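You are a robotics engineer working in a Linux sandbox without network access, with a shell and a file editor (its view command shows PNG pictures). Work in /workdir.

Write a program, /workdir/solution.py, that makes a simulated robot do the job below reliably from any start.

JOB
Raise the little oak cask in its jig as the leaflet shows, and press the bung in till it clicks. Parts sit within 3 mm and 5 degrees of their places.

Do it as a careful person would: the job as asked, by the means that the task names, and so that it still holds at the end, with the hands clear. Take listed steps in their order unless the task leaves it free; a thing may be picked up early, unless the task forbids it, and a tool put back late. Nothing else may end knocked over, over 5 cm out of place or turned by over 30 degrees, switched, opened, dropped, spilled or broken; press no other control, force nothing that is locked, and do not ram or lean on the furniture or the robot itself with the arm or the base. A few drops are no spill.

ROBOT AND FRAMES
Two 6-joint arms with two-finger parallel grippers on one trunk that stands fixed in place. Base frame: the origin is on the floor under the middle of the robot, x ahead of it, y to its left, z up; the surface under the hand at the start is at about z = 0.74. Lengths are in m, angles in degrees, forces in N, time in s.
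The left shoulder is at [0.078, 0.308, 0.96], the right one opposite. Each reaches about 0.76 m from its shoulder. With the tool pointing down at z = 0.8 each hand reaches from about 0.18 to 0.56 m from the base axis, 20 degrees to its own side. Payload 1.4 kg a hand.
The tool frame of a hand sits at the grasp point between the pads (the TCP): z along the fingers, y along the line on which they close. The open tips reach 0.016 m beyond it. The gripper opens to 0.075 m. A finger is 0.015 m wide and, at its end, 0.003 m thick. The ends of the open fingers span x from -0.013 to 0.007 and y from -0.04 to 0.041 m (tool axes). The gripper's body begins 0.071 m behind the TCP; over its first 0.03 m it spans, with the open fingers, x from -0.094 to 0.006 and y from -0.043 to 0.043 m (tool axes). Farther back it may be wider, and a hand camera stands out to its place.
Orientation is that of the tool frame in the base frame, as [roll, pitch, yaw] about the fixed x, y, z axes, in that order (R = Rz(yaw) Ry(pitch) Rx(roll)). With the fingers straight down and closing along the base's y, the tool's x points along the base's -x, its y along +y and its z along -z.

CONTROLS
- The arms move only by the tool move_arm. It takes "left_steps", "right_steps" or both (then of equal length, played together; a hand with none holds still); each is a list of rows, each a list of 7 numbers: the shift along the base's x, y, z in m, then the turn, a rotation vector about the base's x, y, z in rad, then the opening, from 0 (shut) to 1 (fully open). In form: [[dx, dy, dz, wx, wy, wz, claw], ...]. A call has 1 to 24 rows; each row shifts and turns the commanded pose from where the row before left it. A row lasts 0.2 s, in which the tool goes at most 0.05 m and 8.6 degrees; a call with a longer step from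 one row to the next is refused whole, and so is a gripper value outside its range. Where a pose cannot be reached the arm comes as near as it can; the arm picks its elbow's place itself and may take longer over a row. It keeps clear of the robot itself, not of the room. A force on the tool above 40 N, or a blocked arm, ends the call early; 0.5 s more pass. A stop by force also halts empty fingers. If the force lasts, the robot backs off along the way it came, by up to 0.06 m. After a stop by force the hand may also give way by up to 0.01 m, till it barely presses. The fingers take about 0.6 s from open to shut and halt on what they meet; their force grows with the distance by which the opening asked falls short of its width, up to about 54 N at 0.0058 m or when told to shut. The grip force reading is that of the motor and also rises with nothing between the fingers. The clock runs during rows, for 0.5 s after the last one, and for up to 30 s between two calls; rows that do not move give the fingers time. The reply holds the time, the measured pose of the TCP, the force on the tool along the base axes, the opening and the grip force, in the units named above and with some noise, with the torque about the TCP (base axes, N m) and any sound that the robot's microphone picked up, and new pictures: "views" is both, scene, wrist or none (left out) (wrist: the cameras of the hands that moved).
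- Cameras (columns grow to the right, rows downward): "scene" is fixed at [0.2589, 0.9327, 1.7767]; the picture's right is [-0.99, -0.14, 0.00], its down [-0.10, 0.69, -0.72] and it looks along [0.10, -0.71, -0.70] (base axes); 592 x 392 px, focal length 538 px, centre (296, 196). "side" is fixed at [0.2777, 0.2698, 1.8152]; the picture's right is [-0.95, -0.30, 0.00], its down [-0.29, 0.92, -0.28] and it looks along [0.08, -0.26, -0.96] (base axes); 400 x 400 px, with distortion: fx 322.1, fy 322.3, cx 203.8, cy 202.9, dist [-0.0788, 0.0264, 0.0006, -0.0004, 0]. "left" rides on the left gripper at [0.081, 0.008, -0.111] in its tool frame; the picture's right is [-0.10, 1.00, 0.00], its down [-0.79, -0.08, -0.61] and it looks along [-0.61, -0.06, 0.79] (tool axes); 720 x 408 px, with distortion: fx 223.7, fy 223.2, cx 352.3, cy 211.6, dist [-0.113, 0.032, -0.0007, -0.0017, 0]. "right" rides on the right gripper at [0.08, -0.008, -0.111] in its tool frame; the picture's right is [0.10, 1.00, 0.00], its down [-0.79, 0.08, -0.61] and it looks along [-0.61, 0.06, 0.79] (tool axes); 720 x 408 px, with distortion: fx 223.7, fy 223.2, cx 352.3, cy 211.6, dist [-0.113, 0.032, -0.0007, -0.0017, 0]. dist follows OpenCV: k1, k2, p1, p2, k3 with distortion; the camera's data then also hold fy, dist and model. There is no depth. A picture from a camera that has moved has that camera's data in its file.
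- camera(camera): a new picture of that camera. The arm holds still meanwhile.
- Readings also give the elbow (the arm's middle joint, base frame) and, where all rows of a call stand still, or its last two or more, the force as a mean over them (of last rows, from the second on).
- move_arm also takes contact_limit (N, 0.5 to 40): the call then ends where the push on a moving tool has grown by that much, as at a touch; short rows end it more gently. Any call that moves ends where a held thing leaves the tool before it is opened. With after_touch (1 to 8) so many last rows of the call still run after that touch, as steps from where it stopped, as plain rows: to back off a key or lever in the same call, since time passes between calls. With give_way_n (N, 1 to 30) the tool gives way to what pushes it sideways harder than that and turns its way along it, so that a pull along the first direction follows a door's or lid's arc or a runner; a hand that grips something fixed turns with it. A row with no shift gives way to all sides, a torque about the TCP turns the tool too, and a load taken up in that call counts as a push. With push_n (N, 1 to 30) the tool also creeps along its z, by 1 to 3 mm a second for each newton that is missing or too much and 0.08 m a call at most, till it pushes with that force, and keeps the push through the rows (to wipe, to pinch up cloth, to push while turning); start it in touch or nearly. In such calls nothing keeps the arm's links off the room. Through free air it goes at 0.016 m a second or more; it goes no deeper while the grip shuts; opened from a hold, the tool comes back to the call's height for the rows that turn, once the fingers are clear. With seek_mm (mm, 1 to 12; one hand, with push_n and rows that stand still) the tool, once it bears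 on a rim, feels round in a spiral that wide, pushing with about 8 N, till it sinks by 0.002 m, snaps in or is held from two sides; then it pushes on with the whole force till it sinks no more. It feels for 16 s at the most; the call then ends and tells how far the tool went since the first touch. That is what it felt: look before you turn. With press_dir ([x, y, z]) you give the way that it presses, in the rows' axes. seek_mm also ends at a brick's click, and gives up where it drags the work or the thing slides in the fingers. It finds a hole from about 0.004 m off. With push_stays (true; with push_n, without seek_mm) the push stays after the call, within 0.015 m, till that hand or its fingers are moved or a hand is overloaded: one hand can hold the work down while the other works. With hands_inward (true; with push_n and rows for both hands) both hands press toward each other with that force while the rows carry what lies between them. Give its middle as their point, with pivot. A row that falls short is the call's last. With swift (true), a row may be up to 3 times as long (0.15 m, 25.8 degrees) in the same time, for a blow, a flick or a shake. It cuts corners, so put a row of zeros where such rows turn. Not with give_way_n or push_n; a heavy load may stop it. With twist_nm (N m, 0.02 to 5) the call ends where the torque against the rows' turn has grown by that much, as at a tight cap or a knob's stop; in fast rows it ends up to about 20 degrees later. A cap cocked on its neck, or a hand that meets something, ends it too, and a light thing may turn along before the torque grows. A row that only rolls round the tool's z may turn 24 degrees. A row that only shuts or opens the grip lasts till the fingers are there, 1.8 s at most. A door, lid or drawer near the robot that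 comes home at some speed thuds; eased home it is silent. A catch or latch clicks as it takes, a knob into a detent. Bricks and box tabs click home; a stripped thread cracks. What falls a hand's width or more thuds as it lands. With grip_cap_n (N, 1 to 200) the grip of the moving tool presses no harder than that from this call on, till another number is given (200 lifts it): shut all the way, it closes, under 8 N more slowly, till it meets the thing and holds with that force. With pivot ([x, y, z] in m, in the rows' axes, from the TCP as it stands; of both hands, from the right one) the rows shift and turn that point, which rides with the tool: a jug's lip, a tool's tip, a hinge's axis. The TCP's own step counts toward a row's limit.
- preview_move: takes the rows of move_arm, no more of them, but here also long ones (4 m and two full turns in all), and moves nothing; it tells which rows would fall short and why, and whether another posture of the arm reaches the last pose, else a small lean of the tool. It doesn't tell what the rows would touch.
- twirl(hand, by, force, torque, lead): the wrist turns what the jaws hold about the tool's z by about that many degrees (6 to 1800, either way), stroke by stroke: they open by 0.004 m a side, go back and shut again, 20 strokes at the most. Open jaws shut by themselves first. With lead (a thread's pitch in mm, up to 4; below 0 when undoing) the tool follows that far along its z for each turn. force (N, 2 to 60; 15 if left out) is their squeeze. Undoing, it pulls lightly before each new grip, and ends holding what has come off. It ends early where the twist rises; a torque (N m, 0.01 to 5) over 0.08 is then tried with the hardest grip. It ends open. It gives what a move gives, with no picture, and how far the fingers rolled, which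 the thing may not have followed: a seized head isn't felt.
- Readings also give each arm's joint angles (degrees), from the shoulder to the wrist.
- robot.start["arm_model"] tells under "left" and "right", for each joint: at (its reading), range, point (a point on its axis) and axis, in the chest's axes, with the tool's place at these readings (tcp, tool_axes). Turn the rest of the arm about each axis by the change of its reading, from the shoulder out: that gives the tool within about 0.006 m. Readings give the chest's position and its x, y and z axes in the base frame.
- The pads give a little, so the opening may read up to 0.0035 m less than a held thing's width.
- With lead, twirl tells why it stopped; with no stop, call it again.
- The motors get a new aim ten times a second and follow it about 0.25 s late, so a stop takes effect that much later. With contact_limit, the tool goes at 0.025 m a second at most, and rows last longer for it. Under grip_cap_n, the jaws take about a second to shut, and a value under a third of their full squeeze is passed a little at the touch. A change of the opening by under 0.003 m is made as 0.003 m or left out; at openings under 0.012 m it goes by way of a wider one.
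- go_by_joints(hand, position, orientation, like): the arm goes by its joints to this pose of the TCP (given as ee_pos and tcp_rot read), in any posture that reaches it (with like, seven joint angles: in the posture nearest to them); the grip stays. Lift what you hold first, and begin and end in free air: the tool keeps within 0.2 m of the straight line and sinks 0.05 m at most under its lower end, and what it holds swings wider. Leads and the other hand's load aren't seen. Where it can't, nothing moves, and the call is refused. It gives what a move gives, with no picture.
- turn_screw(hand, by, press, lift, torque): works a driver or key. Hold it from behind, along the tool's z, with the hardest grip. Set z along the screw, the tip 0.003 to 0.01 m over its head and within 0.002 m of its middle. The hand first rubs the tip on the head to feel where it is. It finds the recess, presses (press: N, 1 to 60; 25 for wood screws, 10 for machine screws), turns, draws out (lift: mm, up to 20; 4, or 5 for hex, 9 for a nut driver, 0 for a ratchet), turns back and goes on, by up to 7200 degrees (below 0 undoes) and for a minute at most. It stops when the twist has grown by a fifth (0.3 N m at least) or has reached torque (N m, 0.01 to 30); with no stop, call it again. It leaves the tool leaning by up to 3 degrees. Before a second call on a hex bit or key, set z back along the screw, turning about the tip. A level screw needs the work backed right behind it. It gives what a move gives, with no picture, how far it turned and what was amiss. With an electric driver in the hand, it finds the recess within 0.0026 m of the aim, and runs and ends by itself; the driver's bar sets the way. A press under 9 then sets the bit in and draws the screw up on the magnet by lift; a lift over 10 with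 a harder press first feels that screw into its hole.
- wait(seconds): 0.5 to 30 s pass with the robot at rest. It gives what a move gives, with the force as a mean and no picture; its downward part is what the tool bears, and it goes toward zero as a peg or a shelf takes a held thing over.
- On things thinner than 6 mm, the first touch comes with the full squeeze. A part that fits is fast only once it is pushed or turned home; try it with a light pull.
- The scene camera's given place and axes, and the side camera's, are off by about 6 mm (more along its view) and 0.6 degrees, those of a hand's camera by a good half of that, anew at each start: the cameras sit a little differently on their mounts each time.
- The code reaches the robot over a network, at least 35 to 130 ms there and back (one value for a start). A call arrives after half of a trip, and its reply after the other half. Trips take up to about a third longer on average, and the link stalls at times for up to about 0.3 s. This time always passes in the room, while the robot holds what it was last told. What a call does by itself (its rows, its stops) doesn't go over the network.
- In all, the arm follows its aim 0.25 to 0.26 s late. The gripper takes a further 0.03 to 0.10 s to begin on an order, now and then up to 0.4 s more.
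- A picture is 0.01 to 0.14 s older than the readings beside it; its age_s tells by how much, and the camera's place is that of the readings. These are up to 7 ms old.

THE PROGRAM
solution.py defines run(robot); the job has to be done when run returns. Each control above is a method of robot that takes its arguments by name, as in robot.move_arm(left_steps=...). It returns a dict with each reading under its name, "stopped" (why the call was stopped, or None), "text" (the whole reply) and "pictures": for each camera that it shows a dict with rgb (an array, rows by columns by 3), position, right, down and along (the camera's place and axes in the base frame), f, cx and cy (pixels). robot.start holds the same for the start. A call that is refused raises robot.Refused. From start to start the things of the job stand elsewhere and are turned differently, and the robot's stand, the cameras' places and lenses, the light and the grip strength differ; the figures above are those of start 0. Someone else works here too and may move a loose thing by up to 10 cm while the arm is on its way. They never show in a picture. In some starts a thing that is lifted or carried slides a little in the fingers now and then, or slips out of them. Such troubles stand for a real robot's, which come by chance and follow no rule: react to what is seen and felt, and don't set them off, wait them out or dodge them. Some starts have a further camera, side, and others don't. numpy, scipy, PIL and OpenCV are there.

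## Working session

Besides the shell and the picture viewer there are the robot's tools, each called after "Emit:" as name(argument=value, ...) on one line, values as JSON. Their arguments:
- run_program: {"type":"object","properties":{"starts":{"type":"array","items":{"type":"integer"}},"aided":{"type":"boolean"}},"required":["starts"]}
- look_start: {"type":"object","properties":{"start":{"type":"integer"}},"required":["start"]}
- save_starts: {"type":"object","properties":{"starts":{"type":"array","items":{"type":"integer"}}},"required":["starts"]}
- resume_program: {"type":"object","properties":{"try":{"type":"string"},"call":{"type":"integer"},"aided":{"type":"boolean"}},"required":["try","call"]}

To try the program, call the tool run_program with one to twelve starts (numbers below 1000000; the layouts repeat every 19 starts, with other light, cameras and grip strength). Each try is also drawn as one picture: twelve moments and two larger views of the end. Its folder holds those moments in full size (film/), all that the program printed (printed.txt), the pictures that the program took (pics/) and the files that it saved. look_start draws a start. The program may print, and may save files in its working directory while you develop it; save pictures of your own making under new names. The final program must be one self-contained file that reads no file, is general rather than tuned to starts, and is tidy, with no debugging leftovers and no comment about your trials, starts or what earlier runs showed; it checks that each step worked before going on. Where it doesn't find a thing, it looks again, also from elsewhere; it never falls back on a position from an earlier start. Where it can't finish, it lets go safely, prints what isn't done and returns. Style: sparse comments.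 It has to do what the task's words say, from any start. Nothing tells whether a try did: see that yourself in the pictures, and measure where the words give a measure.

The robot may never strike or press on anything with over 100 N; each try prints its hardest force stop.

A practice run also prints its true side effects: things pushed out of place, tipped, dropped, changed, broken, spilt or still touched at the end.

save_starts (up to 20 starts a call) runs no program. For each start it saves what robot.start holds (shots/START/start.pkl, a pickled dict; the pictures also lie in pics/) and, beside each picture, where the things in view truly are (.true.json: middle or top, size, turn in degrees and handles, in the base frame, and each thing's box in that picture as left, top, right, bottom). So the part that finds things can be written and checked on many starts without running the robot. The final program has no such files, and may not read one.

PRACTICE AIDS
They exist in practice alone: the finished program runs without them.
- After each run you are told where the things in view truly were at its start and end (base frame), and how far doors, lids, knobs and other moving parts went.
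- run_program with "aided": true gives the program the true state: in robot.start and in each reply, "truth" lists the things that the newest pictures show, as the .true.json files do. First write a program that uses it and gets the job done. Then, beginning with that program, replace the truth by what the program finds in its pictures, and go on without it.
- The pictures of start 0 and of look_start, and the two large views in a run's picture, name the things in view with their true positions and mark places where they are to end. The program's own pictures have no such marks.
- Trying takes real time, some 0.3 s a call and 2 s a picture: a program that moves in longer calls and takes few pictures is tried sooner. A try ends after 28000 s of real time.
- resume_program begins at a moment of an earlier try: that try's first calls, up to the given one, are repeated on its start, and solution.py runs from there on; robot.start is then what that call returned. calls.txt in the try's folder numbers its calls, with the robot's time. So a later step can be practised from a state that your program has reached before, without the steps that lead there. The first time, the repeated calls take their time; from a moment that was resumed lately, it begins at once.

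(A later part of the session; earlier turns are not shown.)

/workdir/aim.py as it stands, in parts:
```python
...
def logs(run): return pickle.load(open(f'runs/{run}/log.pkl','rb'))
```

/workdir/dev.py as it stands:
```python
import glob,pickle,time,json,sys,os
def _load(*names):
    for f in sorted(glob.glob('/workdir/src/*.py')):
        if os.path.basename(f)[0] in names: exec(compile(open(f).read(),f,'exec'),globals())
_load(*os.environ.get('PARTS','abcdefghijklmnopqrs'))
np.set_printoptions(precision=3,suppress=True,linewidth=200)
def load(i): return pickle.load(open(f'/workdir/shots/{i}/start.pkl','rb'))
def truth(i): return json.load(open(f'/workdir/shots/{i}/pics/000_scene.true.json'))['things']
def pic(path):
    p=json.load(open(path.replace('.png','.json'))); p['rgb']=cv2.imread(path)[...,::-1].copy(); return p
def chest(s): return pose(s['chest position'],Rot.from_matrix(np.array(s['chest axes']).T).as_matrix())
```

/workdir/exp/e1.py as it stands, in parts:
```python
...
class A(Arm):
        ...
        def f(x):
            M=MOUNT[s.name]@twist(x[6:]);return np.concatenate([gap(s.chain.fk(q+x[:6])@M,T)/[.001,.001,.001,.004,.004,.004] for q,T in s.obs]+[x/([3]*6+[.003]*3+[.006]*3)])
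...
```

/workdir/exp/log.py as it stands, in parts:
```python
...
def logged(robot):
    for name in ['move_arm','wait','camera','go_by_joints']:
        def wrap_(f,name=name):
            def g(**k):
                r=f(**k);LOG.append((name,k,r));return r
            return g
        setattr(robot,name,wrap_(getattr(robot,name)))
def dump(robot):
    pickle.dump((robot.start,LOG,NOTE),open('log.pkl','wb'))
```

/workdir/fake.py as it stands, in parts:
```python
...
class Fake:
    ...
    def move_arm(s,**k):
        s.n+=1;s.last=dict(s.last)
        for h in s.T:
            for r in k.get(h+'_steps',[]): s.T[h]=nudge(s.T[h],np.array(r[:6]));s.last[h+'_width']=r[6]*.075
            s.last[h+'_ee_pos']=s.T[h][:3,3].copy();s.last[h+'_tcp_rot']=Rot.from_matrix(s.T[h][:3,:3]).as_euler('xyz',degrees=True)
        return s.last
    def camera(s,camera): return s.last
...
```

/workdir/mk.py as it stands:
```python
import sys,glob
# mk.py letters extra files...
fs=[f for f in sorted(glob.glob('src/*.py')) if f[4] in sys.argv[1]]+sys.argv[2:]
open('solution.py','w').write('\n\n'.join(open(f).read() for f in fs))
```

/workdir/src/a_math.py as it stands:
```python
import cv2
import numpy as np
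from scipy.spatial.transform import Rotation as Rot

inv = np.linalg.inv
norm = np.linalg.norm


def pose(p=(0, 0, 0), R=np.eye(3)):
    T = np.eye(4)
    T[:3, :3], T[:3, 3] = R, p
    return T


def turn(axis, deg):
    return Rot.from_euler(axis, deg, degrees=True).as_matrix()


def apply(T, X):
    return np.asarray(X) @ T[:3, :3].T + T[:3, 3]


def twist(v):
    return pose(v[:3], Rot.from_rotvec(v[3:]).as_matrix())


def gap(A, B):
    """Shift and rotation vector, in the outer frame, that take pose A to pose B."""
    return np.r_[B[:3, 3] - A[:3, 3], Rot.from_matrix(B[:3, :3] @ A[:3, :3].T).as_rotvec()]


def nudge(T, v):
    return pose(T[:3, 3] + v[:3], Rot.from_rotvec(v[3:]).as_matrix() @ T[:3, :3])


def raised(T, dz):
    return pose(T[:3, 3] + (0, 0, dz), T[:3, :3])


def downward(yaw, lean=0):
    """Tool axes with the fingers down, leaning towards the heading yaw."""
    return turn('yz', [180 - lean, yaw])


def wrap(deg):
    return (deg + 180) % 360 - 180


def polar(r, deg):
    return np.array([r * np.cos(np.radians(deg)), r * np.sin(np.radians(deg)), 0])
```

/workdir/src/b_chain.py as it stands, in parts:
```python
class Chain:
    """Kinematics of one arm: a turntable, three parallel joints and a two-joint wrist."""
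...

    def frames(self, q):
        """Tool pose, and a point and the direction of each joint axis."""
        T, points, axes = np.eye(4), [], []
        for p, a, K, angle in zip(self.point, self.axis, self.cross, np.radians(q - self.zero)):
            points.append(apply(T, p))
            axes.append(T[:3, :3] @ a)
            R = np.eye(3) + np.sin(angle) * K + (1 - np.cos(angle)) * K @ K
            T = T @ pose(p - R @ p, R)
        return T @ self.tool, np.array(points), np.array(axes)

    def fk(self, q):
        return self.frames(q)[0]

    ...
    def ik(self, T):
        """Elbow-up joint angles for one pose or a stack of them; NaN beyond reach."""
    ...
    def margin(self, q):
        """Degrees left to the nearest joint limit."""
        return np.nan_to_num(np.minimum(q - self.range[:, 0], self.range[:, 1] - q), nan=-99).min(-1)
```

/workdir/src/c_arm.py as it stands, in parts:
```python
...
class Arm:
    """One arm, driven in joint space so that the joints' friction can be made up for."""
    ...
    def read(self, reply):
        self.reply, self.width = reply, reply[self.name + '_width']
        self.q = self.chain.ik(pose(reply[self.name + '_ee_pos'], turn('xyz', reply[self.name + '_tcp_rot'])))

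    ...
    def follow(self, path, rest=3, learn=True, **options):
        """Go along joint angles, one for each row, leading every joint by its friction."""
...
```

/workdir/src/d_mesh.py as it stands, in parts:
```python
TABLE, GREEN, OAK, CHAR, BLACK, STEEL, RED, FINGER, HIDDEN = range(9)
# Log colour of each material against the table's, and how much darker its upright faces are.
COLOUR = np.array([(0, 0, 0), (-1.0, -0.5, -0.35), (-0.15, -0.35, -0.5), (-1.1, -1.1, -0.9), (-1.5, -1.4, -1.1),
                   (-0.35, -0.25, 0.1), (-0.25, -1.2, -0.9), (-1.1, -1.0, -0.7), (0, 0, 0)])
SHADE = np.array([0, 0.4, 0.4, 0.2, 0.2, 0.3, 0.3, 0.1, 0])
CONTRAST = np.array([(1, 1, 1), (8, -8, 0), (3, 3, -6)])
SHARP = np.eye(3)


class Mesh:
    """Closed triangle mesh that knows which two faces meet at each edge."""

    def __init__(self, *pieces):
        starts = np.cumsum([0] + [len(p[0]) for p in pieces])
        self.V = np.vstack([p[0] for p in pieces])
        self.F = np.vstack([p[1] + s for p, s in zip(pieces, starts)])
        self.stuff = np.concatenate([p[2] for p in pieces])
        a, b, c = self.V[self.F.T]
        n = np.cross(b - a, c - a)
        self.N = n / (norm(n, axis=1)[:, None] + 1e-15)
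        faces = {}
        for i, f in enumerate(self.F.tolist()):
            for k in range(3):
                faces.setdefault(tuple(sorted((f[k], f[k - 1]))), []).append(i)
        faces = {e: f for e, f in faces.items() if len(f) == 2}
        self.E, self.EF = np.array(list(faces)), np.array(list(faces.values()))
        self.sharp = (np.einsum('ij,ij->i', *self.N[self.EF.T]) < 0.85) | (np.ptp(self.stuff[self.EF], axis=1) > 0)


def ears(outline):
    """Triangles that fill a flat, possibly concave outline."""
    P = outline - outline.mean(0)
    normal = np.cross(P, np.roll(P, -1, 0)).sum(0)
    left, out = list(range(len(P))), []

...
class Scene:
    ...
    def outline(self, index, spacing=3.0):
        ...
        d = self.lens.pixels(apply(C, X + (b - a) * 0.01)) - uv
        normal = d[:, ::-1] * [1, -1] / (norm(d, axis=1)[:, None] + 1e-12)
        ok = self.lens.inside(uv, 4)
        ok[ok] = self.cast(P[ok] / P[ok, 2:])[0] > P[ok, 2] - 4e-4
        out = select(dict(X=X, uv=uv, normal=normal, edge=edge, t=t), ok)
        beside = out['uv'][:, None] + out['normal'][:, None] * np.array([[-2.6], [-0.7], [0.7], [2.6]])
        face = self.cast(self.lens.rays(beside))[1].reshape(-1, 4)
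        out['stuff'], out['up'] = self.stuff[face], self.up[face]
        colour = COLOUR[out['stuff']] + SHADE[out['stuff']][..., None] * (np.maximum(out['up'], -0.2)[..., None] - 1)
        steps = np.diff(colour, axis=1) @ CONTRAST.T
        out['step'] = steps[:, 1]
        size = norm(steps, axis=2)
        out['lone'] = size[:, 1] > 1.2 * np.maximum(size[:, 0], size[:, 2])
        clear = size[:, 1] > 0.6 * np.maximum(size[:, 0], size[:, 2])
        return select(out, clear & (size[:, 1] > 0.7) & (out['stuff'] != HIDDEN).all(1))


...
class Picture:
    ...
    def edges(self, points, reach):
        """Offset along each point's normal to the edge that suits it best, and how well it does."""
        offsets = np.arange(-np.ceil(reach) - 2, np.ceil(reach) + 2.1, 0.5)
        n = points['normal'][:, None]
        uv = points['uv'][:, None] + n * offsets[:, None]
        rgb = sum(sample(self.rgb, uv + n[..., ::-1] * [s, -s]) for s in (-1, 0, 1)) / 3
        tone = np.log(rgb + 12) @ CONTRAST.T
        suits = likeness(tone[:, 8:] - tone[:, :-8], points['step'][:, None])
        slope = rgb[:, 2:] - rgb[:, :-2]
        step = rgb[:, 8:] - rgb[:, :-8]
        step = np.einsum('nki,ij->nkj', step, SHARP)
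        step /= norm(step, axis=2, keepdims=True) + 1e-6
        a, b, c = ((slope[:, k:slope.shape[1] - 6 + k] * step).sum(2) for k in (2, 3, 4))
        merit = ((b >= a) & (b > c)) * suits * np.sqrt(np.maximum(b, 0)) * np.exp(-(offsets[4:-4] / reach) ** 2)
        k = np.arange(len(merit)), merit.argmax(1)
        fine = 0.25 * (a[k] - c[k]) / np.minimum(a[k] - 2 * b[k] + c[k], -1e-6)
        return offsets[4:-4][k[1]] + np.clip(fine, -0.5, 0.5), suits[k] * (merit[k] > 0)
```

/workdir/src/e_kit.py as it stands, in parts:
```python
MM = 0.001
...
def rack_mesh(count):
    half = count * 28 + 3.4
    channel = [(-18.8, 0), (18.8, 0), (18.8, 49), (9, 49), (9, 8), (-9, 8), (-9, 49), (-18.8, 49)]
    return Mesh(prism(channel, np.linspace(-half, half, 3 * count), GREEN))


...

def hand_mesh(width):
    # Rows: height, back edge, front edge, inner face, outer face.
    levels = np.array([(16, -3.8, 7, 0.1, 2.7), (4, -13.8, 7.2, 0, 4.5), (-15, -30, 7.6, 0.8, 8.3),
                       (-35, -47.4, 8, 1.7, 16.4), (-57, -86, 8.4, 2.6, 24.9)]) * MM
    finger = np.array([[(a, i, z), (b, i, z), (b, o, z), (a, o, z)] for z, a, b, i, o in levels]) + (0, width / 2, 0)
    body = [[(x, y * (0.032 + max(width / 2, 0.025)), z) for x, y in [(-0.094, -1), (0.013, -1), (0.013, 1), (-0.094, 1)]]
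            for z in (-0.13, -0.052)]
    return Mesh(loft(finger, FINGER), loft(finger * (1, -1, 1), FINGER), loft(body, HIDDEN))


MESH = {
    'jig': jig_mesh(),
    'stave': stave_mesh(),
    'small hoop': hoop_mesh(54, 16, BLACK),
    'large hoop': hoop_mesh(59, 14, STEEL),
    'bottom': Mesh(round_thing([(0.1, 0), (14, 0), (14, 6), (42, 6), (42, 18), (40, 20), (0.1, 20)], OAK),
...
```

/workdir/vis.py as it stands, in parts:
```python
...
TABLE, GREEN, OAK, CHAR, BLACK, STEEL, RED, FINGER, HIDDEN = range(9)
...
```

```bash
cd /workdir && cat exp/e1.py exp/log.py aim.py shots.py fake.py t2.py; cat shots/0/pics/000_scene.true.json | head -c 3500; ls runs/008* runs/008*/* | head -40
```

```text
fx=Mesh(*fixtures({**G,'jx':.5405,'rx':.5094}));st=Mesh(*stave(S));hm=handmask(.075)
staves=[pose((.508+.0503,y,.748),turn('z',180)) for y in RACK]
def green(rgb):
    c=np.log(cv2.GaussianBlur(rgb.astype('f4'),(0,0),.7)+8);return c[...,1]-c[...,0]
def locate(p,h,T):
    L=Lens(p);g=green(p['rgb']);gm=np.clip((g-.0)/.3,0,1)
    for it,reach in enumerate([None,20,12,8,5,3]):
        sc=Scene(L,[(fx,inv(T)),(hm,inv(MOUNT[h]))]+[(st,inv(T)@s) for s in staves])
        o=sc.outline(0);o=select(o,(o['stuff']==GREEN).sum(1)==1);sg=np.where(o['stuff'][:,1]==GREEN,1,-1)
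        if reach is None:
            n=o['normal']*sg[:,None]*4;best=-1e9
            for dx in range(-40,41,3):
                for dy in range(-40,41,3):
                    v=(sample(gm,(o['uv']+n+[dx,dy])[None])-sample(gm,(o['uv']-n+[dx,dy])[None])).sum()
                    if v>best: best,d=v,np.array([dx,dy])
            tgt=o['uv']+d;w=np.ones(len(tgt));reach=10
        else:
            off=np.arange(-reach-2,reach+2.1,.5);v=across(gm,o,off);s=(v[:,4:]-v[:,:-4])*sg[:,None]
            d,hh=peak(s,off[2:-2],reach);tgt=o['uv']+o['normal']*d[:,None];w=(hh>.15)*1.
        f=lambda x:np.r_[w*((L.pixels(apply(inv(T@twist(x)),o['X']))-tgt)*o['normal']).sum(1),x[:3]/.002]
        r=least_squares(f,np.zeros(6),loss='cauchy',f_scale=reach/4);T=T@twist(r.x)
    return T,np.median(np.abs(r.fun)),w.mean()
from scipy.optimize import least_squares
class A(Arm):
    def __init__(s,robot,name):
        super().__init__(robot,name);s.d=np.zeros(6);s.mount=MOUNT[name].copy();s.obs=[]
    def now(s): return s.chain.fk(s.q+s.d)
    def go(s,T,step=.03,joint=False,**k):
        for k_ in range(30):
            if s.chain.margin(s.chain.ik(T)-s.d)>2.5: break
            u=T[:3,3]-s.chain.point[0];u[2]=0;T=nudge(T,np.r_[0,0,0,np.cross(u/norm(u),[0,0,1])*.02])
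        if k_: print('leaned',k_,T[:3,3])
        T0=s.now();v=gap(T0,T);q1=s.chain.ik(T)-s.d
        assert s.chain.margin(q1)>1,('unreachable',T,q1)
        n=int(max(3,norm(v[:3])/step,norm(v[3:])/.11))+1
        path=[s.chain.ik(nudge(T0,v*a))-s.d for a in np.arange(1,n+1)/n]
        if joint or min(s.chain.margin(q) for q in path)<1:
            n=max(n,int(np.abs(q1-s.q).max()/6));path=[s.q+(q1-s.q)*a for a in np.arange(1,n+1)/n]
        if not s.follow(path,**k): print('STOP',s.reply['stopped']);s.aim=s.chain.fk(s.q)
        NOTE.append(('go',s.name,len(LOG)-1,T,s.now()))
    def fingers(s,w,**k):
        s.grip=w/.075;s.send([s.chain.ik(s.aim)]*5,**k);print(s.name,'w',s.width)
    def shot(s,tag=''):
        r=s.robot.move_arm(**{s.name+'_steps':[[0]*6+[s.grip]]},views='wrist');s.read(r);NOTE.append(('shot',s.name,len(LOG)-1,tag));return r['pictures'][s.name]
    def calib(s):
        p=s.shot('calib');T,m,w=locate(p,s.name,s.now()@s.mount)
        if w>.7 and m<.8: s.obs.append((s.q,T))
        def f(x):
            M=MOUNT[s.name]@twist(x[6:]);return np.concatenate([gap(s.chain.fk(q+x[:6])@M,T)/[.001,.001,.001,.004,.004,.004] for q,T in s.obs]+[x/([3]*6+[.003]*3+[.006]*3)])
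        r=least_squares(f,np.zeros(12),loss='soft_l1',x_scale=[1]*6+[.001]*6);s.d=r.x[:6];s.mount=MOUNT[s.name]@twist(r.x[6:])
        print(s.name,'cal',round(m,2),round(w,2),s.d,r.x[6:9]*1000,r.fun[-18:-12].round(1))
def lookat(h,P,v,d,alpha,roll):
    v=np.array(v,float);v/=norm(v);down=np.array([0,0,-1.]);down=down-v*(down@v);down/=norm(down)
    R=np.c_[down,np.cross(v,down),v]@turn('z',roll)@turn('y',alpha)
    return pose(np.array(P)-v*d-R@MOUNT[h][:3,3],R)
def run(robot):
    logged(robot)
    try: job(robot)
    finally: dump(robot)
def job(robot):
    r,l=A(robot,'right'),A(robot,'left');th={}
    for t in TRUTH: th.setdefault(t['name'],[]).append(t)
    for p,y,le in [((.50,-.08,1.0),25,25),((.45,-.08,.95),70,20),((.45,-.12,.95),-20,20),((.43,-.03,.92),20,20)]:
        r.go(pose(p,downward(y,le)));r.calib()
    P=np.array([.35,-.11,.96]);V=polar(1,-63)
    r.go(pose(P,downward(27)),joint=True)
    def views(tag,at,d=.14):
        Ts=[lookat('left',at,V,d,12,roll) for roll in (90,80,70,60,50)]
        T=[T for T in Ts if l.chain.margin(l.chain.ik(T)-l.d)>3][0]
        l.go(T,joint=True);l.shot(tag)
    def away(): l.go(lookat('left',P+[0,0,.06],V,.33,12,70),joint=True,rest=0)
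    away()
    views('hand',P+[0,0,.07],.27);views('hand',P+[0,0,.02],.18)
    r.fingers(.0);l.shot('shut');r.shot('shut');views('shut',P+[0,0,-.02],.13);away()
    r.go(pose(P,downward(117)));views('hand90',P+[0,0,.02],.22);r.fingers(.03);l.shot('30');r.shot('30');r.fingers(.075);l.shot('75');r.shot('75')
    views('hand90',P+[0,0,.09],.3);away()
    r.go(pose(P,downward(-63)),joint=True);l.shot('hand-75');views('hand-75',P+[0,0,.0],.23)
    for name,yaw,z,w in [('cask head',0,.772,.07),('cask bottom',None,.776,.05),('bung',0,.772,.06),('oak stave',90,.888,.04)]:
        away();t=th[name][0] if name!='oak stave' else [t for t in th[name] if abs(t['centre'][1]+.304)<.01][0]
        c=np.array(t['centre']);c[2]=z
        G_=pose(c,downward(25))
        if name=='oak stave': G_=pose(c+[-.003,0,-.003],downward(-90))
        if name=='bung': G_=pose(c,downward(-70,10))
        if name=='cask bottom': G_=pose(c,downward(t['yaw']+180,20))
        up=.06 if name=='oak stave' else .14
        if name=='bung': r.go(pose((.42,-.4,.98),downward(-40,10)),joint=True)
        if name=='oak stave': r.go(pose((.42,-.3,.96),G_[:3,:3]),joint=True)
        r.go(raised(G_,up),joint=True);r.fingers(w);r.go(raised(G_,.04));r.shot('pre '+name)
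        r.go(G_,step=.01);r.shot('at '+name);r.fingers(0);r.shot('held '+name)
        r.go(raised(G_,up),step=.015);r.shot('lifted '+name)
        if name=='bung': r.go(pose((.42,-.4,.98),downward(-40,10)),joint=True)
        if name=='oak stave': r.go(pose((.42,-.3,.96),G_[:3,:3]))
        dz={'oak stave':.12}.get(name,.02)
        for y,le in [(27,0),(117,0),(117,40)]:
            T=pose(P+[0,0,.06*(name=='oak stave')],downward(y,le+(name=='oak stave')*8))
            if name=='oak stave' and le: continue
            r.go(T,joint=True);at=apply(T,[0,0,dz])
            views(name,at,.15 if y==27 else .19)
            if name=='oak stave': views(name,apply(T,[0,0,.05]),.2)
            away()
        r.shot('air '+name)
        if name=='oak stave': break
        if name=='bung': r.go(pose((.42,-.4,.98),downward(-40,10)),joint=True)
        r.go(raised(G_,up),joint=True);r.go(raised(G_,.001),step=.012);r.fingers(w);r.go(raised(G_,up))
import pickle,time
np.set_printoptions(precision=3,suppress=True,linewidth=200)
LOG=[];NOTE=[]
def logged(robot):
    for name in ['move_arm','wait','camera','go_by_joints']:
        def wrap_(f,name=name):
            def g(**k):
                r=f(**k);LOG.append((name,k,r));return r
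            return g
        setattr(robot,name,wrap_(getattr(robot,name)))
def dump(robot):
    pickle.dump((robot.start,LOG,NOTE),open('log.pkl','wb'))
from dev import *
def view(p,uv,f=1500,size=(600,600),roll=0,gamma=.65):
    "perspective view centred on pixel uv (coords in the upright-turned picture)"
    L=Lens(p);z=L.rays([(719-uv[0],407-uv[1])])[0];z/=norm(z);x=np.array([-1.,0,0]);x-=z*(x@z);x/=norm(x);R=np.c_[x,np.cross(z,x),z]@turn('z',roll)
    g=np.mgrid[:size[1],:size[0]];X=np.stack([(g[1]-size[0]/2)/f,(g[0]-size[1]/2)/f,g[0]*0+1],-1)@R.T
    m=L.pixels(X).astype('f4');im=cv2.remap(p['rgb'],m[...,0],m[...,1],cv2.INTER_LANCZOS4)[...,::-1].astype('f4')
    im=(255*(im/np.percentile(im,99.5)).clip(0,1)**gamma).astype('u1')
    for x in range(0,size[0],50): cv2.putText(im,str(x),(x,10),0,.35,(255,0,0));cv2.line(im,(x,0),(x,15),(255,0,0))
    for y in range(0,size[1],50): cv2.putText(im,str(y),(0,y),0,.35,(255,0,0));cv2.line(im,(0,y),(25,y),(255,0,0))
    return im
def grid(ims,cols):
    while len(ims)%cols: ims.append(ims[0]*0)
    cv2.imwrite('v/a.png',np.vstack([np.hstack(ims[k:k+cols]) for k in range(0,len(ims),cols)]))
def logs(run): return pickle.load(open(f'runs/{run}/log.pkl','rb'))
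# shots.py run hand cols scale tag-substring|index-range [crop] : montage of logged pictures
from dev import *
run,hand,cols,sc,sel=sys.argv[1],sys.argv[2],int(sys.argv[3]),float(sys.argv[4]),sys.argv[5]
st,LOG,NOTE=pickle.load(open(f'runs/{run}/log.pkl','rb'));ims=[]
for n in NOTE:
    if n[0]=='shot' and hand in (n[1],'any') and any(s in n[3] or s==str(n[2]) for s in sel.split(',')):
        im=LOG[n[2]][2]['pictures'][n[1]]['rgb'][::-1,::-1,::-1].astype('f4')
        if len(sys.argv)>6: c=list(map(int,sys.argv[6].split(',')));im=im[c[1]:c[3],c[0]:c[2]]
        im=(255*(im/np.percentile(im,99.5)).clip(0,1)**.65).astype('u1')
        im=cv2.resize(im,None,fx=sc,fy=sc,interpolation=cv2.INTER_CUBIC if sc>1 else cv2.INTER_AREA);cv2.putText(im,f'{n[2]} {n[3]}',(3,14),0,.5,(0,255,255));ims.append(im)
while len(ims)%cols: ims.append(ims[0]*0)
cv2.imwrite('v/a.png',np.vstack([np.hstack(ims[k:k+cols]) for k in range(0,len(ims),cols)]))
# kinematics-only stand-in for the robot, to catch mistakes before a real try
from dev import *
class Fake:
    class Refused(Exception): pass
    def __init__(s,i):
        s.start=load(i);s.last=dict(s.start);s.T={h:pose(s.start[h+'_ee_pos'],turn('xyz',s.start[h+'_tcp_rot'])) for h in('left','right')};s.n=0
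    def move_arm(s,**k):
        s.n+=1;s.last=dict(s.last)
        for h in s.T:
            for r in k.get(h+'_steps',[]): s.T[h]=nudge(s.T[h],np.array(r[:6]));s.last[h+'_width']=r[6]*.075
            s.last[h+'_ee_pos']=s.T[h][:3,3].copy();s.last[h+'_tcp_rot']=Rot.from_matrix(s.T[h][:3,:3]).as_euler('xyz',degrees=True)
        return s.last
    def camera(s,camera): return s.last
    def wait(s,**k): return s.last
    go_by_joints=wait
from aim import *
from scipy.optimize import least_squares
_,poses=pickle.load(open('ba2.pkl','rb'));_,MT=pickle.load(open('bah.pkl','rb'))
def gravity(c,q):
    T,p,a=c.frames(q);W=apply(T,c.wrist)
    M=[(1.5,(p[1]+p[2])/2,1),(1.0,(p[2]+p[3])/2,2),(.45,(p[3]+W)/2,3),(.4,W,4),(.6,apply(T,[-.04,0,-.1]),5)]
    return np.array([sum(m*9.81*np.cross(x-p[j],[0,0,-1])@a[j] for m,x,k in M if k>=j) for j in range(6)])
for s,h in [(7,'right'),(7,'left'),(5,'right'),(5,'left')]:
    st=load(s);c=Chain(st['arm_model'][h],pose(st['chest position']))
    nom=inv(pose(st[h+'_ee_pos'],turn('xyz',st[h+'_tcp_rot'])))@camera_pose(st['pictures'][h])
    D=[(c.ik(camera_pose(pic(f))@inv(nom)),T,f) for f,T in poses.items() if f'start{s}' in f and h in f]
    if not D: continue
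    print(s,h,len(D))
    for q,T,f in D: print(f[5:8],f[-13:-9],q.round(0),(c.ik(T@inv(MT[f'{h}{s}']))-q).round(2),gravity(c,q).round(2)[1:])
{"time_s": 0.0, "things": [{"name": "small hoop", "centre": [0.384, 0.156, 0.748], "size": [0.108, 0.108, 0.016], "yaw": -76.0, "tilt": 0, "foot_top_z": [0.74, 0.756]}, {"name": "large hoop", "centre": [0.415, -0.259, 0.747], "size": [0.118, 0.118, 0.014], "yaw": -96.0, "tilt": 0, "foot_top_z": [0.74, 0.754], "box": [280, 147, 321, 177]}, {"name": "large hoop", "centre": [0.423, 0.306, 0.747], "size": [0.118, 0.118, 0.014], "yaw": -89.0, "tilt": 0, "foot_top_z": [0.74, 0.754], "box": [237, 304, 291, 355]}, {"name": "small hoop", "centre": [0.386, -0.436, 0.748], "size": [0.108, 0.108, 0.016], "yaw": -91.0, "tilt": 0, "foot_top_z": [0.74, 0.756], "box": [299, 114, 334, 139]}, {"name": "cask bottom", "centre": [0.376, 0.026, 0.757], "size": [0.084, 0.084, 0.034], "yaw": -98.0, "tilt": 0, "foot_top_z": [0.74, 0.774]}, {"name": "oak stave", "centre": [0.508, 0.092, 0.818], "size": [0.041, 0.019, 0.14], "yaw": -90.0, "tilt": 0, "foot_top_z": [0.748, 0.888], "box": [236, 206, 248, 243]}, {"name": "oak stave", "centre": [0.508, 0.148, 0.818], "size": [0.041, 0.019, 0.14], "yaw": -90.0, "tilt": 0, "foot_top_z": [0.748, 0.888], "box": [231, 223, 243, 272]}, {"name": "oak stave", "centre": [0.508, 0.204, 0.818], "size": [0.041, 0.019, 0.14], "yaw": -90.0, "tilt": 0, "foot_top_z": [0.748, 0.888], "box": [225, 242, 238, 291]}, {"name": "oak stave", "centre": [0.508, 0.26, 0.818], "size": [0.041, 0.019, 0.14], "yaw": -90.0, "tilt": 0, "foot_top_z": [0.748, 0.888], "box": [219, 262, 233, 311]}, {"name": "oak stave", "centre": [0.508, 0.316, 0.818], "size": [0.041, 0.019, 0.14], "yaw": -90.0, "tilt": 0, "foot_top_z": [0.748, 0.888], "box": [213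, 283, 228, 333]}, {"name": "oak stave", "centre": [0.508, -0.192, 0.818], "size": [0.041, 0.019, 0.14], "yaw": -90.0, "tilt": 0, "foot_top_z": [0.748, 0.888], "box": [259, 132, 268, 178]}, {"name": "oak stave", "centre": [0.508, -0.248, 0.818], "size": [0.041, 0.019, 0.14], "yaw": -90.0, "tilt": 0, "foot_top_z": [0.748, 0.888], "box": [262, 120, 271, 162]}, {"name": "oak stave", "centre": [0.508, -0.304, 0.818], "size": [0.041, 0.019, 0.14], "yaw": -90.0, "tilt": 0, "foot_top_z": [0.748, 0.888], "box": [266, 108, 274, 150]}, {"name": "oak stave", "centre": [0.508, -0.36, 0.818], "size": [0.041, 0.019, 0.14], "yaw": -90.0, "tilt": 0, "foot_top_z": [0.748, 0.888], "box": [269, 97, 277, 135]}, {"name": "cask head", "centre": [0.413, -0.118, 0.754], "size": [0.105, 0.105, 0.029], "yaw": -84.0, "tilt": 0, "foot_top_z": [0.74, 0.769], "box": [275, 180, 313, 205]}, {"name": "bung", "centre": [0.482, -0.475, 0.754], "size": [0.028, 0.028, 0.028], "yaw": -58.0, "tilt": 0, "foot_top_z": [0.74, 0.768], "box": [284, 110, 292, 120]}]}runs/008_start7/calls.txt
runs/008_start7/film.png
runs/008_start7/log.pkl
runs/008_start7/printed.txt
runs/008_start7/solution.py

runs/008_start7:
calls.txt
film
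film.png
log.pkl
pics
printed.txt
solution.py

runs/008_start7/film:
00_0s.png
01_18s.png
02_48s.png
03_70s.png
04_91s.png
05_114s.png
06_146s.png
07_175s.png
08_209s.png
09_245s.png
10_306s.png
11_349s.png

runs/008_start7/pics:
000_left.json
000_left.png
000_right.json
000_right.png
000_scene.json
000_scene.png
000_side.json
000_side.png
002_right.json
002_right.png
```

View /workdir/start0/pics/000_scene.png

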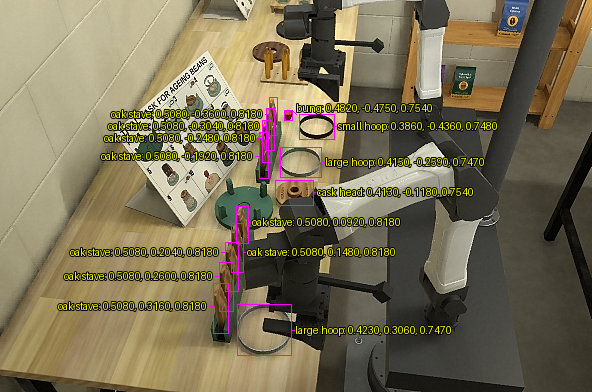

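View /workdir/start0/pics/000_right.png

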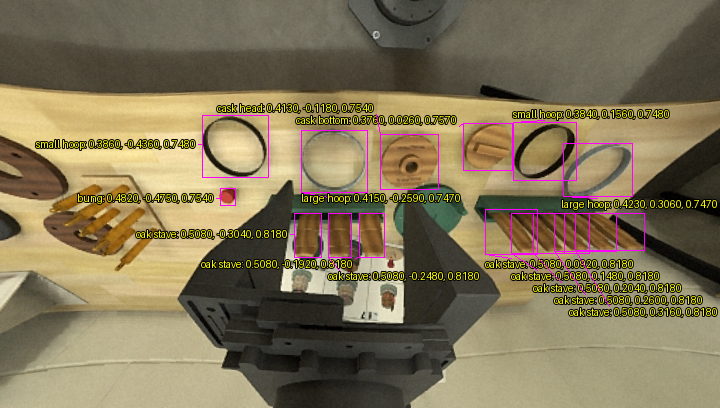

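View /workdir/start0/pics/000_left.png

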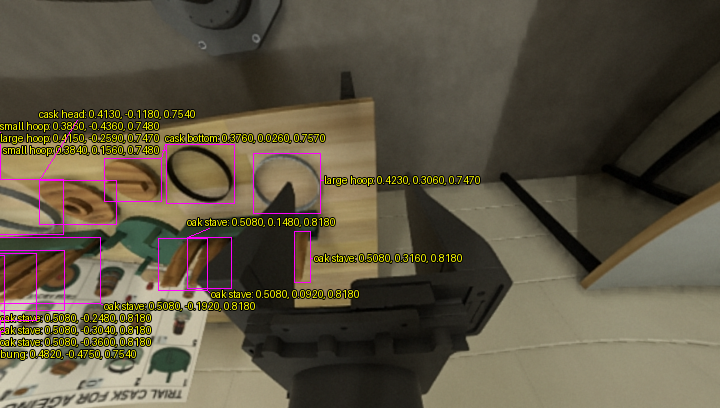

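```bash
cd /workdir && cat > t1.py <<'E'
from dev import *
from scipy.optimize import least_squares
rows=pickle.load(open('colour.pkl','rb'))
S,U,V=map(np.concatenate,zip(*rows));print(len(S))
names='TABLE GREEN OAK CHAR BLACK STEEL RED FINGER'.split()
def pred(x):
    C=np.r_[[[0,0,0]],x[:21].reshape(7,3)];H=np.r_[0,x[21:28]]
    c=C[S]+H[S][...,None]*(np.maximum(U,-.2)[...,None]-1);return c[:,1]-c[:,0]
x0=np.r_[COLOUR[1:8].ravel(),SHADE[1:8]]
r=least_squares(lambda x:np.r_[(pred(x)-V).ravel(),(x-x0)*.1],x0,loss='soft_l1',f_scale=.1)
print(r.x[:21].reshape(7,3).round(2),r.x[21:].round(2))
res=V-pred(r.x)
for a in range(8):
    for b in range(a,8):
        for (p,q,sg) in [(a,b,1)]:
            m=((S[:,0]==p)&(S[:,1]==q))|((S[:,0]==q)&(S[:,1]==p))
            if m.sum()>80:
                s=np.where(S[m,0]==p,1,-1) if a!=b else np.sign(U[m,1]-U[m,0])
                v=(V[m]*s[:,None])@CONTRAST.T;e=(pred(r.x)[m]*s[:,None])@CONTRAST.T
                print(names[a],names[b],m.sum(),'mean',v.mean(0).round(2),'sd',v.std(0).round(2),'model',e.mean(0).round(2),'res',(v-e).std(0).round(2))
E
python3 t1.py
```

```text
26340
[[-0.74 -0.44 -0.43]
 [-0.02 -0.17 -0.39]
 [-1.1  -1.1  -0.9 ]
 [-1.   -1.05 -1.12]
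 [-0.05  0.03  0.16]
 [-0.16 -0.8  -0.79]
 [-1.1  -1.11 -1.11]] [ 0.34  0.52  0.2   0.39  0.53  0.58 -0.04]
TABLE GREEN 7074 mean [-2.21 -2.26 -0.82] sd [0.89 0.79 0.54] model [-2.14 -2.43 -0.96] res [0.81 0.79 0.54]
TABLE OAK 4617 mean [-1.22  1.29  1.73] sd [1.2  0.57 0.94] model [-1.57  1.22  1.74] res [1.06 0.57 0.94]
TABLE BLACK 1804 mean [-4.13  0.36  0.58] sd [1.12 0.28 0.37] model [-4.28  0.37  0.55] res [1.1  0.28 0.37]
TABLE STEEL 2177 mean [-1.39 -0.69 -1.03] sd [0.67 0.23 0.4 ] model [-1.4  -0.69 -1.02] res [0.58 0.23 0.4 ]
TABLE RED 256 mean [-2.74  5.23  2.18] sd [1.11 0.79 0.6 ] model [-2.78  5.14  1.9 ] res [0.57 0.79 0.6 ]
GREEN GREEN 4995 mean [ 1.05 -0.3  -0.55] sd [0.92 0.83 0.49] model [ 1.  0. -0.] res [0.92 0.83 0.49]
GREEN OAK 2242 mean [-1.18  3.07  2.36] sd [1.6  0.97 0.89] model [-0.3   3.65  2.7 ] res [1.4  0.97 0.89]
OAK OAK 2858 mean [ 1.4  -0.49 -1.02] sd [0.96 0.35 0.63] model [ 1.47  0.   -0.  ] res [0.98 0.35 0.63]
OAK BLACK 119 mean [-4.1  -0.11 -0.23] sd [0.73 0.47 0.67] model [-3.7  -0.85 -1.19] res [0.61 0.47 0.67]
```

```bash
cd /workdir && python3 - <<'E'
import re
s=open('src/d_mesh.py').read()
a=s.index('# Log colour');b=s.index('class Mesh')
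s=s[:a]+'''# Log colour of each material against the table's, and how much darker its upright faces are.
COLOUR = np.array([(0, 0, 0), (-0.76, -0.44, -0.38), (-0.04, -0.16, -0.3), (-1.0, -1.05, -1.1), (-1.02, -1.04, -1.04),
                   (-0.07, 0.04, 0.26), (-0.18, -0.8, -0.72), (-1.1, -1.1, -1.1), (0, 0, 0)])
SHADE = np.outer([0, 0.34, 0.5, 0.2, 0.39, 0.53, 0.55, 0, 0], [0.85, 0.95, 1.25])
CONTRAST = np.array([(1, 1, 1), (8, -8, 0), (3, 3, -6)])


'''+s[b:]
s=s.replace("SHADE[out['stuff']][..., None] *","SHADE[out['stuff']] *").replace("        step = np.einsum('nki,ij->nkj', step, SHARP)\n","")
open('src/d_mesh.py','w').write(s)
s=open('src/b_chain.py').read()
a=s.index('    def frames');b=s.index('    def fk')
s=s[:a]+'''    def frames(self, q):
        """Tool pose, and a point and the direction of each joint axis, for one posture or a stack of them."""
        angles = np.radians(q - self.zero)[..., None, None]
        R = np.eye(3) + np.sin(angles) * self.cross + (1 - np.cos(angles)) * (self.cross @ self.cross)
        links = pose(self.point - np.einsum('...kij,kj->...ki', R, self.point), R)
        for k in range(1, 6):
            links[..., k, :, :] = links[..., k - 1, :, :] @ links[..., k, :, :]
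        points, axes = (np.einsum('...kij,kj->...ki', links[..., :3, :3], v) for v in (self.point, self.axis))
        return links[..., 5, :, :] @ self.tool, points + links[..., :3, 3], axes

'''+s[b:]
open('src/b_chain.py','w').write(s)
s=open('src/a_math.py').read()
s=s.replace('''    T = np.eye(4)
    T[:3, :3], T[:3, 3] = R, p
    return T''','''    T = np.zeros(np.broadcast_shapes(np.shape(p)[:-1], np.shape(R)[:-2]) + (4, 4))
    T[..., :3, :3], T[..., :3, 3], T[..., 3, 3] = R, p, 1
    return T''').replace("return pose(v[:3], Rot.from_rotvec(v[3:]).as_matrix())","return pose(v[..., :3], Rot.from_rotvec(v[..., 3:]).as_matrix())").replace("return pose(T[:3, 3] + v[:3], Rot.from_rotvec(v[3:]).as_matrix() @ T[:3, :3])","return pose(T[..., :3, 3] + v[..., :3], Rot.from_rotvec(v[..., 3:]).as_matrix() @ T[..., :3, :3])").replace("return pose(T[:3, 3] + (0, 0, dz), T[:3, :3])","return pose((0, 0, dz)) @ T")
open('src/a_math.py','w').write(s)
E
cat > t1.py <<'E'
from dev import *
for i in (0,7,12):
  st=load(i)
  for h in('left','right'):
    c=Chain(st['arm_model'][h],pose(st['chest position']))
    T=pose(st[h+'_ee_pos'],turn('xyz',st[h+'_tcp_rot']));q=c.ik(T)
    print(q,gap(T,c.fk(q)),c.wrist,c.length,c.point[0],st['chest position'])
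print(c.range,c.point,c.axis,c.tool)
print(c.fk(np.array([q,q+1])).shape)
print({k:v for k,v in st['pictures']['left'].items() if k!='rgb'})
E
python3 t1.py; cat > t3.py <<'E'
from aim import *
st,LOG,NOTE=logs('008_start7')
for n in NOTE:
    if n[0]=='shot': print(n[1:],end=' ')
print(LOG[40][2].keys()); print(LOG[40][2]['text'])
E
python3 t3.py
```

```text
[-23.545   6.553  98.316  75.287  90.394 -23.145] [-0.  0.  0.  0.  0. -0.] [-0.044 -0.    -0.166] [0.264 0.252 0.074] [0.06  0.3   0.919] [-0.0, -0.0, 0.96]
[11.398  7.62  86.943 85.026 89.254 11.199] [ 0.     0.    -0.     0.    -0.001  0.   ] [-0.044 -0.    -0.166] [0.264 0.252 0.074] [ 0.06  -0.3    0.919] [-0.0, -0.0, 0.96]
[-24.5     6.029  98.854  75.884  90.682 -24.098] [ 0.  0. -0.  0. -0.  0.] [-0.044 -0.    -0.166] [0.264 0.252 0.074] [0.06  0.3   0.919] [0.0, 0.0, 0.9601]
[11.214  6.485 97.729 75.431 89.664 10.914] [-0.  0.  0. -0.  0.  0.] [-0.044  0.    -0.166] [0.264 0.252 0.074] [ 0.06  -0.3    0.919] [0.0, 0.0, 0.9601]
[33.045 18.637 82.635 78.416 89.27  32.248] [-0.  0.  0.  0.  0.  0.] [-0.044  0.    -0.166] [0.264 0.252 0.074] [0.06  0.3   0.919] [0.0, 0.0001, 0.9599]
[10.552  6.013 93.313 80.486 89.526 10.452] [ 0.  0. -0.  0. -0. -0.] [-0.044  0.    -0.166] [0.264 0.252 0.074] [ 0.06  -0.3    0.919] [0.0, 0.0001, 0.9599]
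[[-148.  173.]
 [ -88.  118.]
 [   2.  175.]
 [ -88.   88.]
 [   2.  178.]
 [-118.  118.]] [[ 0.06  -0.3    0.919]
 [ 0.08  -0.3    0.96 ]
 [ 0.08  -0.3    1.224]
 [ 0.325 -0.3    1.284]
 [ 0.399 -0.3    1.323]
 [ 0.434 -0.3    1.284]] [[ 0.  0.  1.]
 [ 0.  1.  0.]
 [ 0.  1.  0.]
 [ 0.  1.  0.]
 [ 0. -0. -1.]
 [ 1. -0.  0.]] [[ 0.     0.     1.     0.565]
 [ 0.     1.    -0.    -0.3  ]
 [-1.     0.     0.     1.24 ]
 [ 0.     0.     0.     1.   ]]
(2, 4, 4)
{'position': array([0.234, 0.114, 1.091]), 'right': array([ 0.11 ,  0.994, -0.015]), 'down': array([ 0.787, -0.077,  0.612]), 'along': array([ 0.607, -0.079, -0.791]), 'f': 223.7, 'cx': 352.3, 'cy': 211.6, 'fy': 223.2, 'dist': array([-0.113,  0.032, -0.001, -0.002,  0.   ]), 'model': 'radial', 'age_s': 0.027}
('right', 1, 'calib') ('right', 3, 'calib') ('right', 5, 'calib') ('right', 7, 'calib') ('left', 11, 'hand') ('left', 13, 'hand') ('left', 15, 'shut') ('right', 16, 'shut') ('left', 18, 'shut') ('left', 22, 'hand90') ('left', 24, '30') ('right', 25, '30') ('left', 27, '75') ('right', 28, '75') ('left', 30, 'hand90') ('left', 34, 'hand-75') ('left', 36, 'hand-75') ('right', 41, 'pre cask head') ('right', 43, 'at cask head') ('right', 45, 'held cask head') ('right', 47, 'lifted cask head') ('left', 50, 'cask head') ('left', 54, 'cask head') ('left', 58, 'cask head') ('right', 60, 'air cask head') ('right', 69, 'pre cask bottom') ('right', 71, 'at cask bottom') ('right', 73, 'held cask bottom') ('right', 75, 'lifted cask bottom') ('left', 78, 'cask bottom') ('left', 82, 'cask bottom') ('left', 86, 'cask bottom') ('right', 88, 'air cask bottom') ('right', 99, 'pre bung') ('right', 101, 'at bung') ('right', 103, 'held bung') ('right', 105, 'lifted bung') ('left', 109, 'bung') ('left', 113, 'bung') ('left', 117, 'bung')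 ('right', 119, 'air bung') ('right', 131, 'pre oak stave') ('right', 133, 'at oak stave') ('right', 135, 'held oak stave') ('right', 137, 'lifted oak stave') ('left', 141, 'oak stave') ('left', 143, 'oak stave') ('left', 147, 'oak stave') ('left', 149, 'oak stave') ('right', 151, 'air oak stave') dict_keys(['stopped', 'text', 'time_s', 'left_ee_pos', 'left_tcp_rot', 'left_ft_force', 'left_mean force', 'left_wrist_torque', 'left_width', 'left_grip_force', 'left_joint angles', 'left_elbow', 'right_ee_pos', 'right_tcp_rot', 'right_ft_force', 'right_mean force', 'right_wrist_torque', 'right_width', 'right_grip_force', 'right_joint angles', 'right_elbow', "right joints allow a turn about the tool's z of", 'chest position', 'chest axes', 'truth', 'pictures'])
time_s: 88.1
left_ee_pos: [0.2073, 0.0483, 1.0334]
left_tcp_rot: [93.9, 19.9, 39.4]
left_ft_force: [2.0, -1.7, 0.7]
left_mean force: [1.29, -2.08, 0.36]
left_wrist_torque: [-0.07, -0.03, -0.04]
left_width: 0.075
left_grip_force: 0.2
left_joint angles: [84.9, -44.1, 0.0, 167.5, -29.1, 122.9, -67.7]
left_elbow: [0.0451, 0.463, 1.1501]
right_ee_pos: [0.4285, -0.1163, 0.8114]
right_tcp_rot: [-179.8, 2.1, -158.8]
right_ft_force: [1.0, 0.8, 1.9]
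right_mean force: [-0.06, 0.02, 1.19]
right_wrist_torque: [-0.05, 0.01, -0.05]
right_width: 0.0697
right_grip_force: 0.0
right_joint angles: [26.1, 46.3, 0.0, 78.2, 53.5, 90.4, 4.9]
right_elbow: [0.2488, -0.207, 1.1418]
right joints allow a turn about the tool's z of: [110.0, -120.0]
chest position: [0.0, 0.0, 0.9601]
chest axes: [[1.0, 0.0, 0.0], [0.0, 1.0, 0.0], [0.0, 0.0, 1.0]]
```

```bash
cd /workdir && sed -i 's/^from scipy.spatial.transform import Rotation as Rot/from scipy.spatial import ConvexHull\nfrom scipy.spatial.transform import Rotation as Rot/' src/a_math.py && cat > src/h_room.py <<'E'
TABLE_Z = 0.74


class Solid:
    """A convex piece of the hand or of what it holds, in the tool's frame."""

    def __init__(self, points):
        hull = ConvexHull(points)
        self.corners = hull.points[hull.vertices]
        self.planes = np.unique(hull.equations.round(5), axis=0).astype('f4')
        self.middle = self.corners.mean(0)
        self.size = norm(self.corners - self.middle, axis=1).max()

    def distance(self, tools, points, far):
        """How far it is from the table and from the points at each pose of the tool; below zero it cuts them."""
        out = np.minimum((tools[:, 2, :3] @ self.corners.T).min(1) + tools[:, 2, 3] - TABLE_Z, far)
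        middle = tools[:, :3, :3] @ self.middle + tools[:, :3, 3]
        i, j = np.nonzero(cdist(middle, points) < self.size + far)
        local = np.einsum('nab,na->nb', tools[i, :3, :3], points[j] - tools[i, :3, 3])
        np.minimum.at(out, i, (local @ self.planes[:, :3].T + self.planes[:, 3]).max(1))
        return out


def box(*spans):
    return np.array([(x, y, z) for x in spans[0] for y in spans[1] for z in spans[2]])


def finger_solids(width, first=0):
    outline = finger_outline(width)
    return [Solid(outline[a:b].reshape(-1, 3) * (1, side, 1)) for a, b in [(0, 3), (2, 4), (3, 5)][first:]
            for side in (1, -1)]


BODY = [Solid(box(*np.array(spans) * MM)) for spans in [
    ((-94, 13), (-57, 57), (-105, -57)), ((-82, -6), (-40, 40), (-215, -105)), ((0, 97), (-21, 21), (-134, -103))]]


def crust(things):
    """Points on the things, about 5 mm apart, for the hand to keep clear of."""
    points = np.vstack([apply(t.T, t.mesh.dots) for t in things] + [np.zeros((1, 3))])
    return points[points[:, 2] > TABLE_Z + 0.006]


def clearance(solids, tools, points, far=0.03):
    tools = np.reshape(tools, (-1, 4, 4))
    return np.min([s.distance(tools, points, far) for s in solids], 0)


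def skeleton(chain, q):
    """Points along the forearm, the hand and its camera."""
    T, joints, _ = chain.frames(q)
    ends = [joints[..., 2, :], joints[..., 3, :]] + [T[..., :3, :3] @ p + T[..., :3, 3] for p in np.array(
        [(-0.044, 0, -0.19), (-0.044, 0, -0.08), (0, 0, -0.02), (0.05, 0, -0.118)])]
    return np.stack([a + (b - a) * t for a, b in zip(ends, ends[1:]) for t in (0.25, 0.5, 0.75, 1)], -2)


def between(a, b, step):
    n = int(np.ceil(np.abs(b - a).max() / step)) + 1
    return a + (b - a) * np.linspace(0, 1, n + 1)[1:, None]
E
python3 - <<'E'
s=open('src/a_math.py').read()
s=s.replace("from scipy.spatial import ConvexHull\n","from scipy.spatial import ConvexHull\nfrom scipy.spatial.distance import cdist\n");open('src/a_math.py','w').write(s)
s=open('src/e_kit.py').read()
s=s.replace('''def hand_mesh(width):
''','''def finger_outline(width):
''').replace('''    finger = np.array([[(a, i, z), (b, i, z), (b, o, z), (a, o, z)] for z, a, b, i, o in levels]) + (0, width / 2, 0)
''','''    return np.array([[(a, i, z), (b, i, z), (b, o, z), (a, o, z)] for z, a, b, i, o in levels]) + (0, width / 2, 0)


def hand_mesh(width):
    finger = finger_outline(width)
''');open('src/e_kit.py','w').write(s)
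s=open('src/d_mesh.py').read()
s=s.replace('''axis=1) > 0)


def ears''','''axis=1) > 0)
        a, b = self.V[self.E[self.sharp].T]
        dots = np.vstack([a + (b - a) * t for t in np.linspace(0, 1, 13)])
        dots = dots[np.argsort(-dots[:, 2], kind='stable')]
        self.dots = dots[np.unique((dots / 0.006).round(), axis=0, return_index=True)[1]]


def ears''');open('src/d_mesh.py','w').write(s)
E
cat > exp/e2.py <<'E'
class S:
    def __init__(s,mesh,T): s.mesh,s.T=mesh,T
YS=[.092,.148,.204,.26,.316,-.192,-.248,-.304,-.36]
def run(robot):
    logged(robot)
    try: job(robot)
    finally: dump(robot)
def job(robot):
    th=[S(MESH['jig'],pose((.5405,-.05,.7555))),S(rack_mesh(5),pose((.5094,.204,.74))),S(rack_mesh(4),pose((.5094,-.276,.74)))]+[S(MESH['stave'],pose((.5107,y,.748),turn('z',180))) for y in YS]
    g=np.mgrid[.3:.68:.02,-.55:.4:.02].reshape(2,-1).T
    lf=np.array([(.66+h*.5,y,.74+h) for h in np.arange(0,.25,.02) for y in np.arange(-.45,.1,.02)])
    pts=np.vstack([crust(th),np.c_[g,g[:,0]*0+.775],lf]);sol=BODY+finger_solids(.075)
    A={h:Arm(robot,h) for h in('left','right')};rng=np.random.default_rng(int(abs(robot.start['left_ee_pos'][1])*1e4))
    def shot(a,tag):
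        r=robot.move_arm(**{a.name+'_steps':[[0]*6+[a.grip]]*2},views='wrist');a.read(r);NOTE.append(('shot',a.name,len(LOG)-1,tag))
    def go(a,q):
        T0=a.chain.fk(a.q);n=int(max(norm(gap(T0,a.chain.fk(q))[:3])/.03,np.abs(q-a.q).max()/5))+3
        u=np.linspace(0,1,n+1)[1:,None];u=.5*u+.5*(3*u*u-2*u**3)
        if not a.follow(a.q+(q-a.q)*u): print('STOP',a.reply['stopped']);a.aim=a.chain.fk(a.q)
        NOTE.append(('go',a.name,len(LOG)-1,q))
    def free(a,q):
        o=A['left' if a.name=='right' else 'right'];P=between(a.q,q,3)
        return clearance(sol,a.chain.fk(P),pts,.05).min()>.03 and cdist(skeleton(a.chain,P).reshape(-1,3),skeleton(o.chain,o.q)).min()>.16
    for h,s in(('right',-1),('left',1)):
        a=A[h];go(a,a.chain.ik(pose((.33,s*.42,1.02),downward(s*20,10))))
    for h,s in(('right',-1),('left',1)):
        a=A[h];home=a.q.copy()
        for y in ([-.38,-.22,-.06] if s<0 else [.3,.16,.0]):
            go(a,a.chain.ik(pose((.43,y,1.0),downward(0,12))));shot(a,'survey')
        n=0
        while n<22:
            p=np.array([.5405,-.05,0])+np.r_[rng.uniform(-.1,.06),rng.uniform(-.06,.06),rng.uniform(.84,1.0)] if n<14 else np.array([rng.uniform(.38,.52),s*rng.uniform(.1,.38),rng.uniform(.84,1.0)])
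            T=pose(p,downward(-s*30*(n<14)+rng.uniform(-80,80),rng.uniform(0,45)));q=a.chain.ik(T)
            if a.chain.margin(q)>4 and q[2]>24 and np.abs(q-a.q).max()<90 and free(a,q): go(a,q);shot(a,'random');n+=1
        up=a.chain.ik(pose((.43,s*.3,1.02),downward(0,15)))
        if not free(a,up): print('not free');break
        go(a,up);go(a,home)
E
python3 mk.py abcdeh exp/log.py exp/e2.py && cat > t1.py <<'E'
from fake import *
import importlib,solution
t=time.time();f=Fake(0);f.start['stopped']=None;f.last['stopped']=None;solution.run(f);print(f.n,time.time()-t,{k:len(m.dots) for k,m in MESH.items()})
E
python3 t1.py; rm -f log.pkl
```

```text
numpy/linalg/_linalg.py:2431: RuntimeWarning: invalid value encountered in det
  r = _umath_linalg.det(a, signature=signature)
Traceback (most recent call last):
  File "/workdir/t1.py", line 3, in <module>
    t=time.time();f=Fake(0);f.start['stopped']=None;f.last['stopped']=None;solution.run(f);print(f.n,time.time()-t,{k:len(m.dots) for k,m in MESH.items()})
                                                                           ~~~~~~~~~~~~^^^
  File "/workdir/solution.py", line 547, in run
    try: job(robot)
         ~~~^^^^^^^
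  File "/workdir/solution.py", line 570, in job
    go(a,a.chain.ik(pose((.43,y,1.0),downward(0,12))));shot(a,'survey')
    ~~^^^^^^^^^^^^^^^^^^^^^^^^^^^^^^^^^^^^^^^^^^^^^^^^
  File "/workdir/solution.py", line 558, in go
    T0=a.chain.fk(a.q);n=int(max(norm(gap(T0,a.chain.fk(q))[:3])/.03,np.abs(q-a.q).max()/5))+3
                                      ~~~^^^^^^^^^^^^^^^^^^
  File "/workdir/solution.py", line 31, in gap
    return np.r_[B[:3, 3] - A[:3, 3], Rot.from_matrix(B[:3, :3] @ A[:3, :3].T).as_rotvec()]
                                      ~~~~~~~~~~~~~~~^^^^^^^^^^^^^^^^^^^^^^^^^
  File "scipy/spatial/transform/_rotation.pyx", line 1159, in scipy.spatial.transform._rotation.Rotation.from_matrix
numpy.linalg.LinAlgError: SVD did not converge
```

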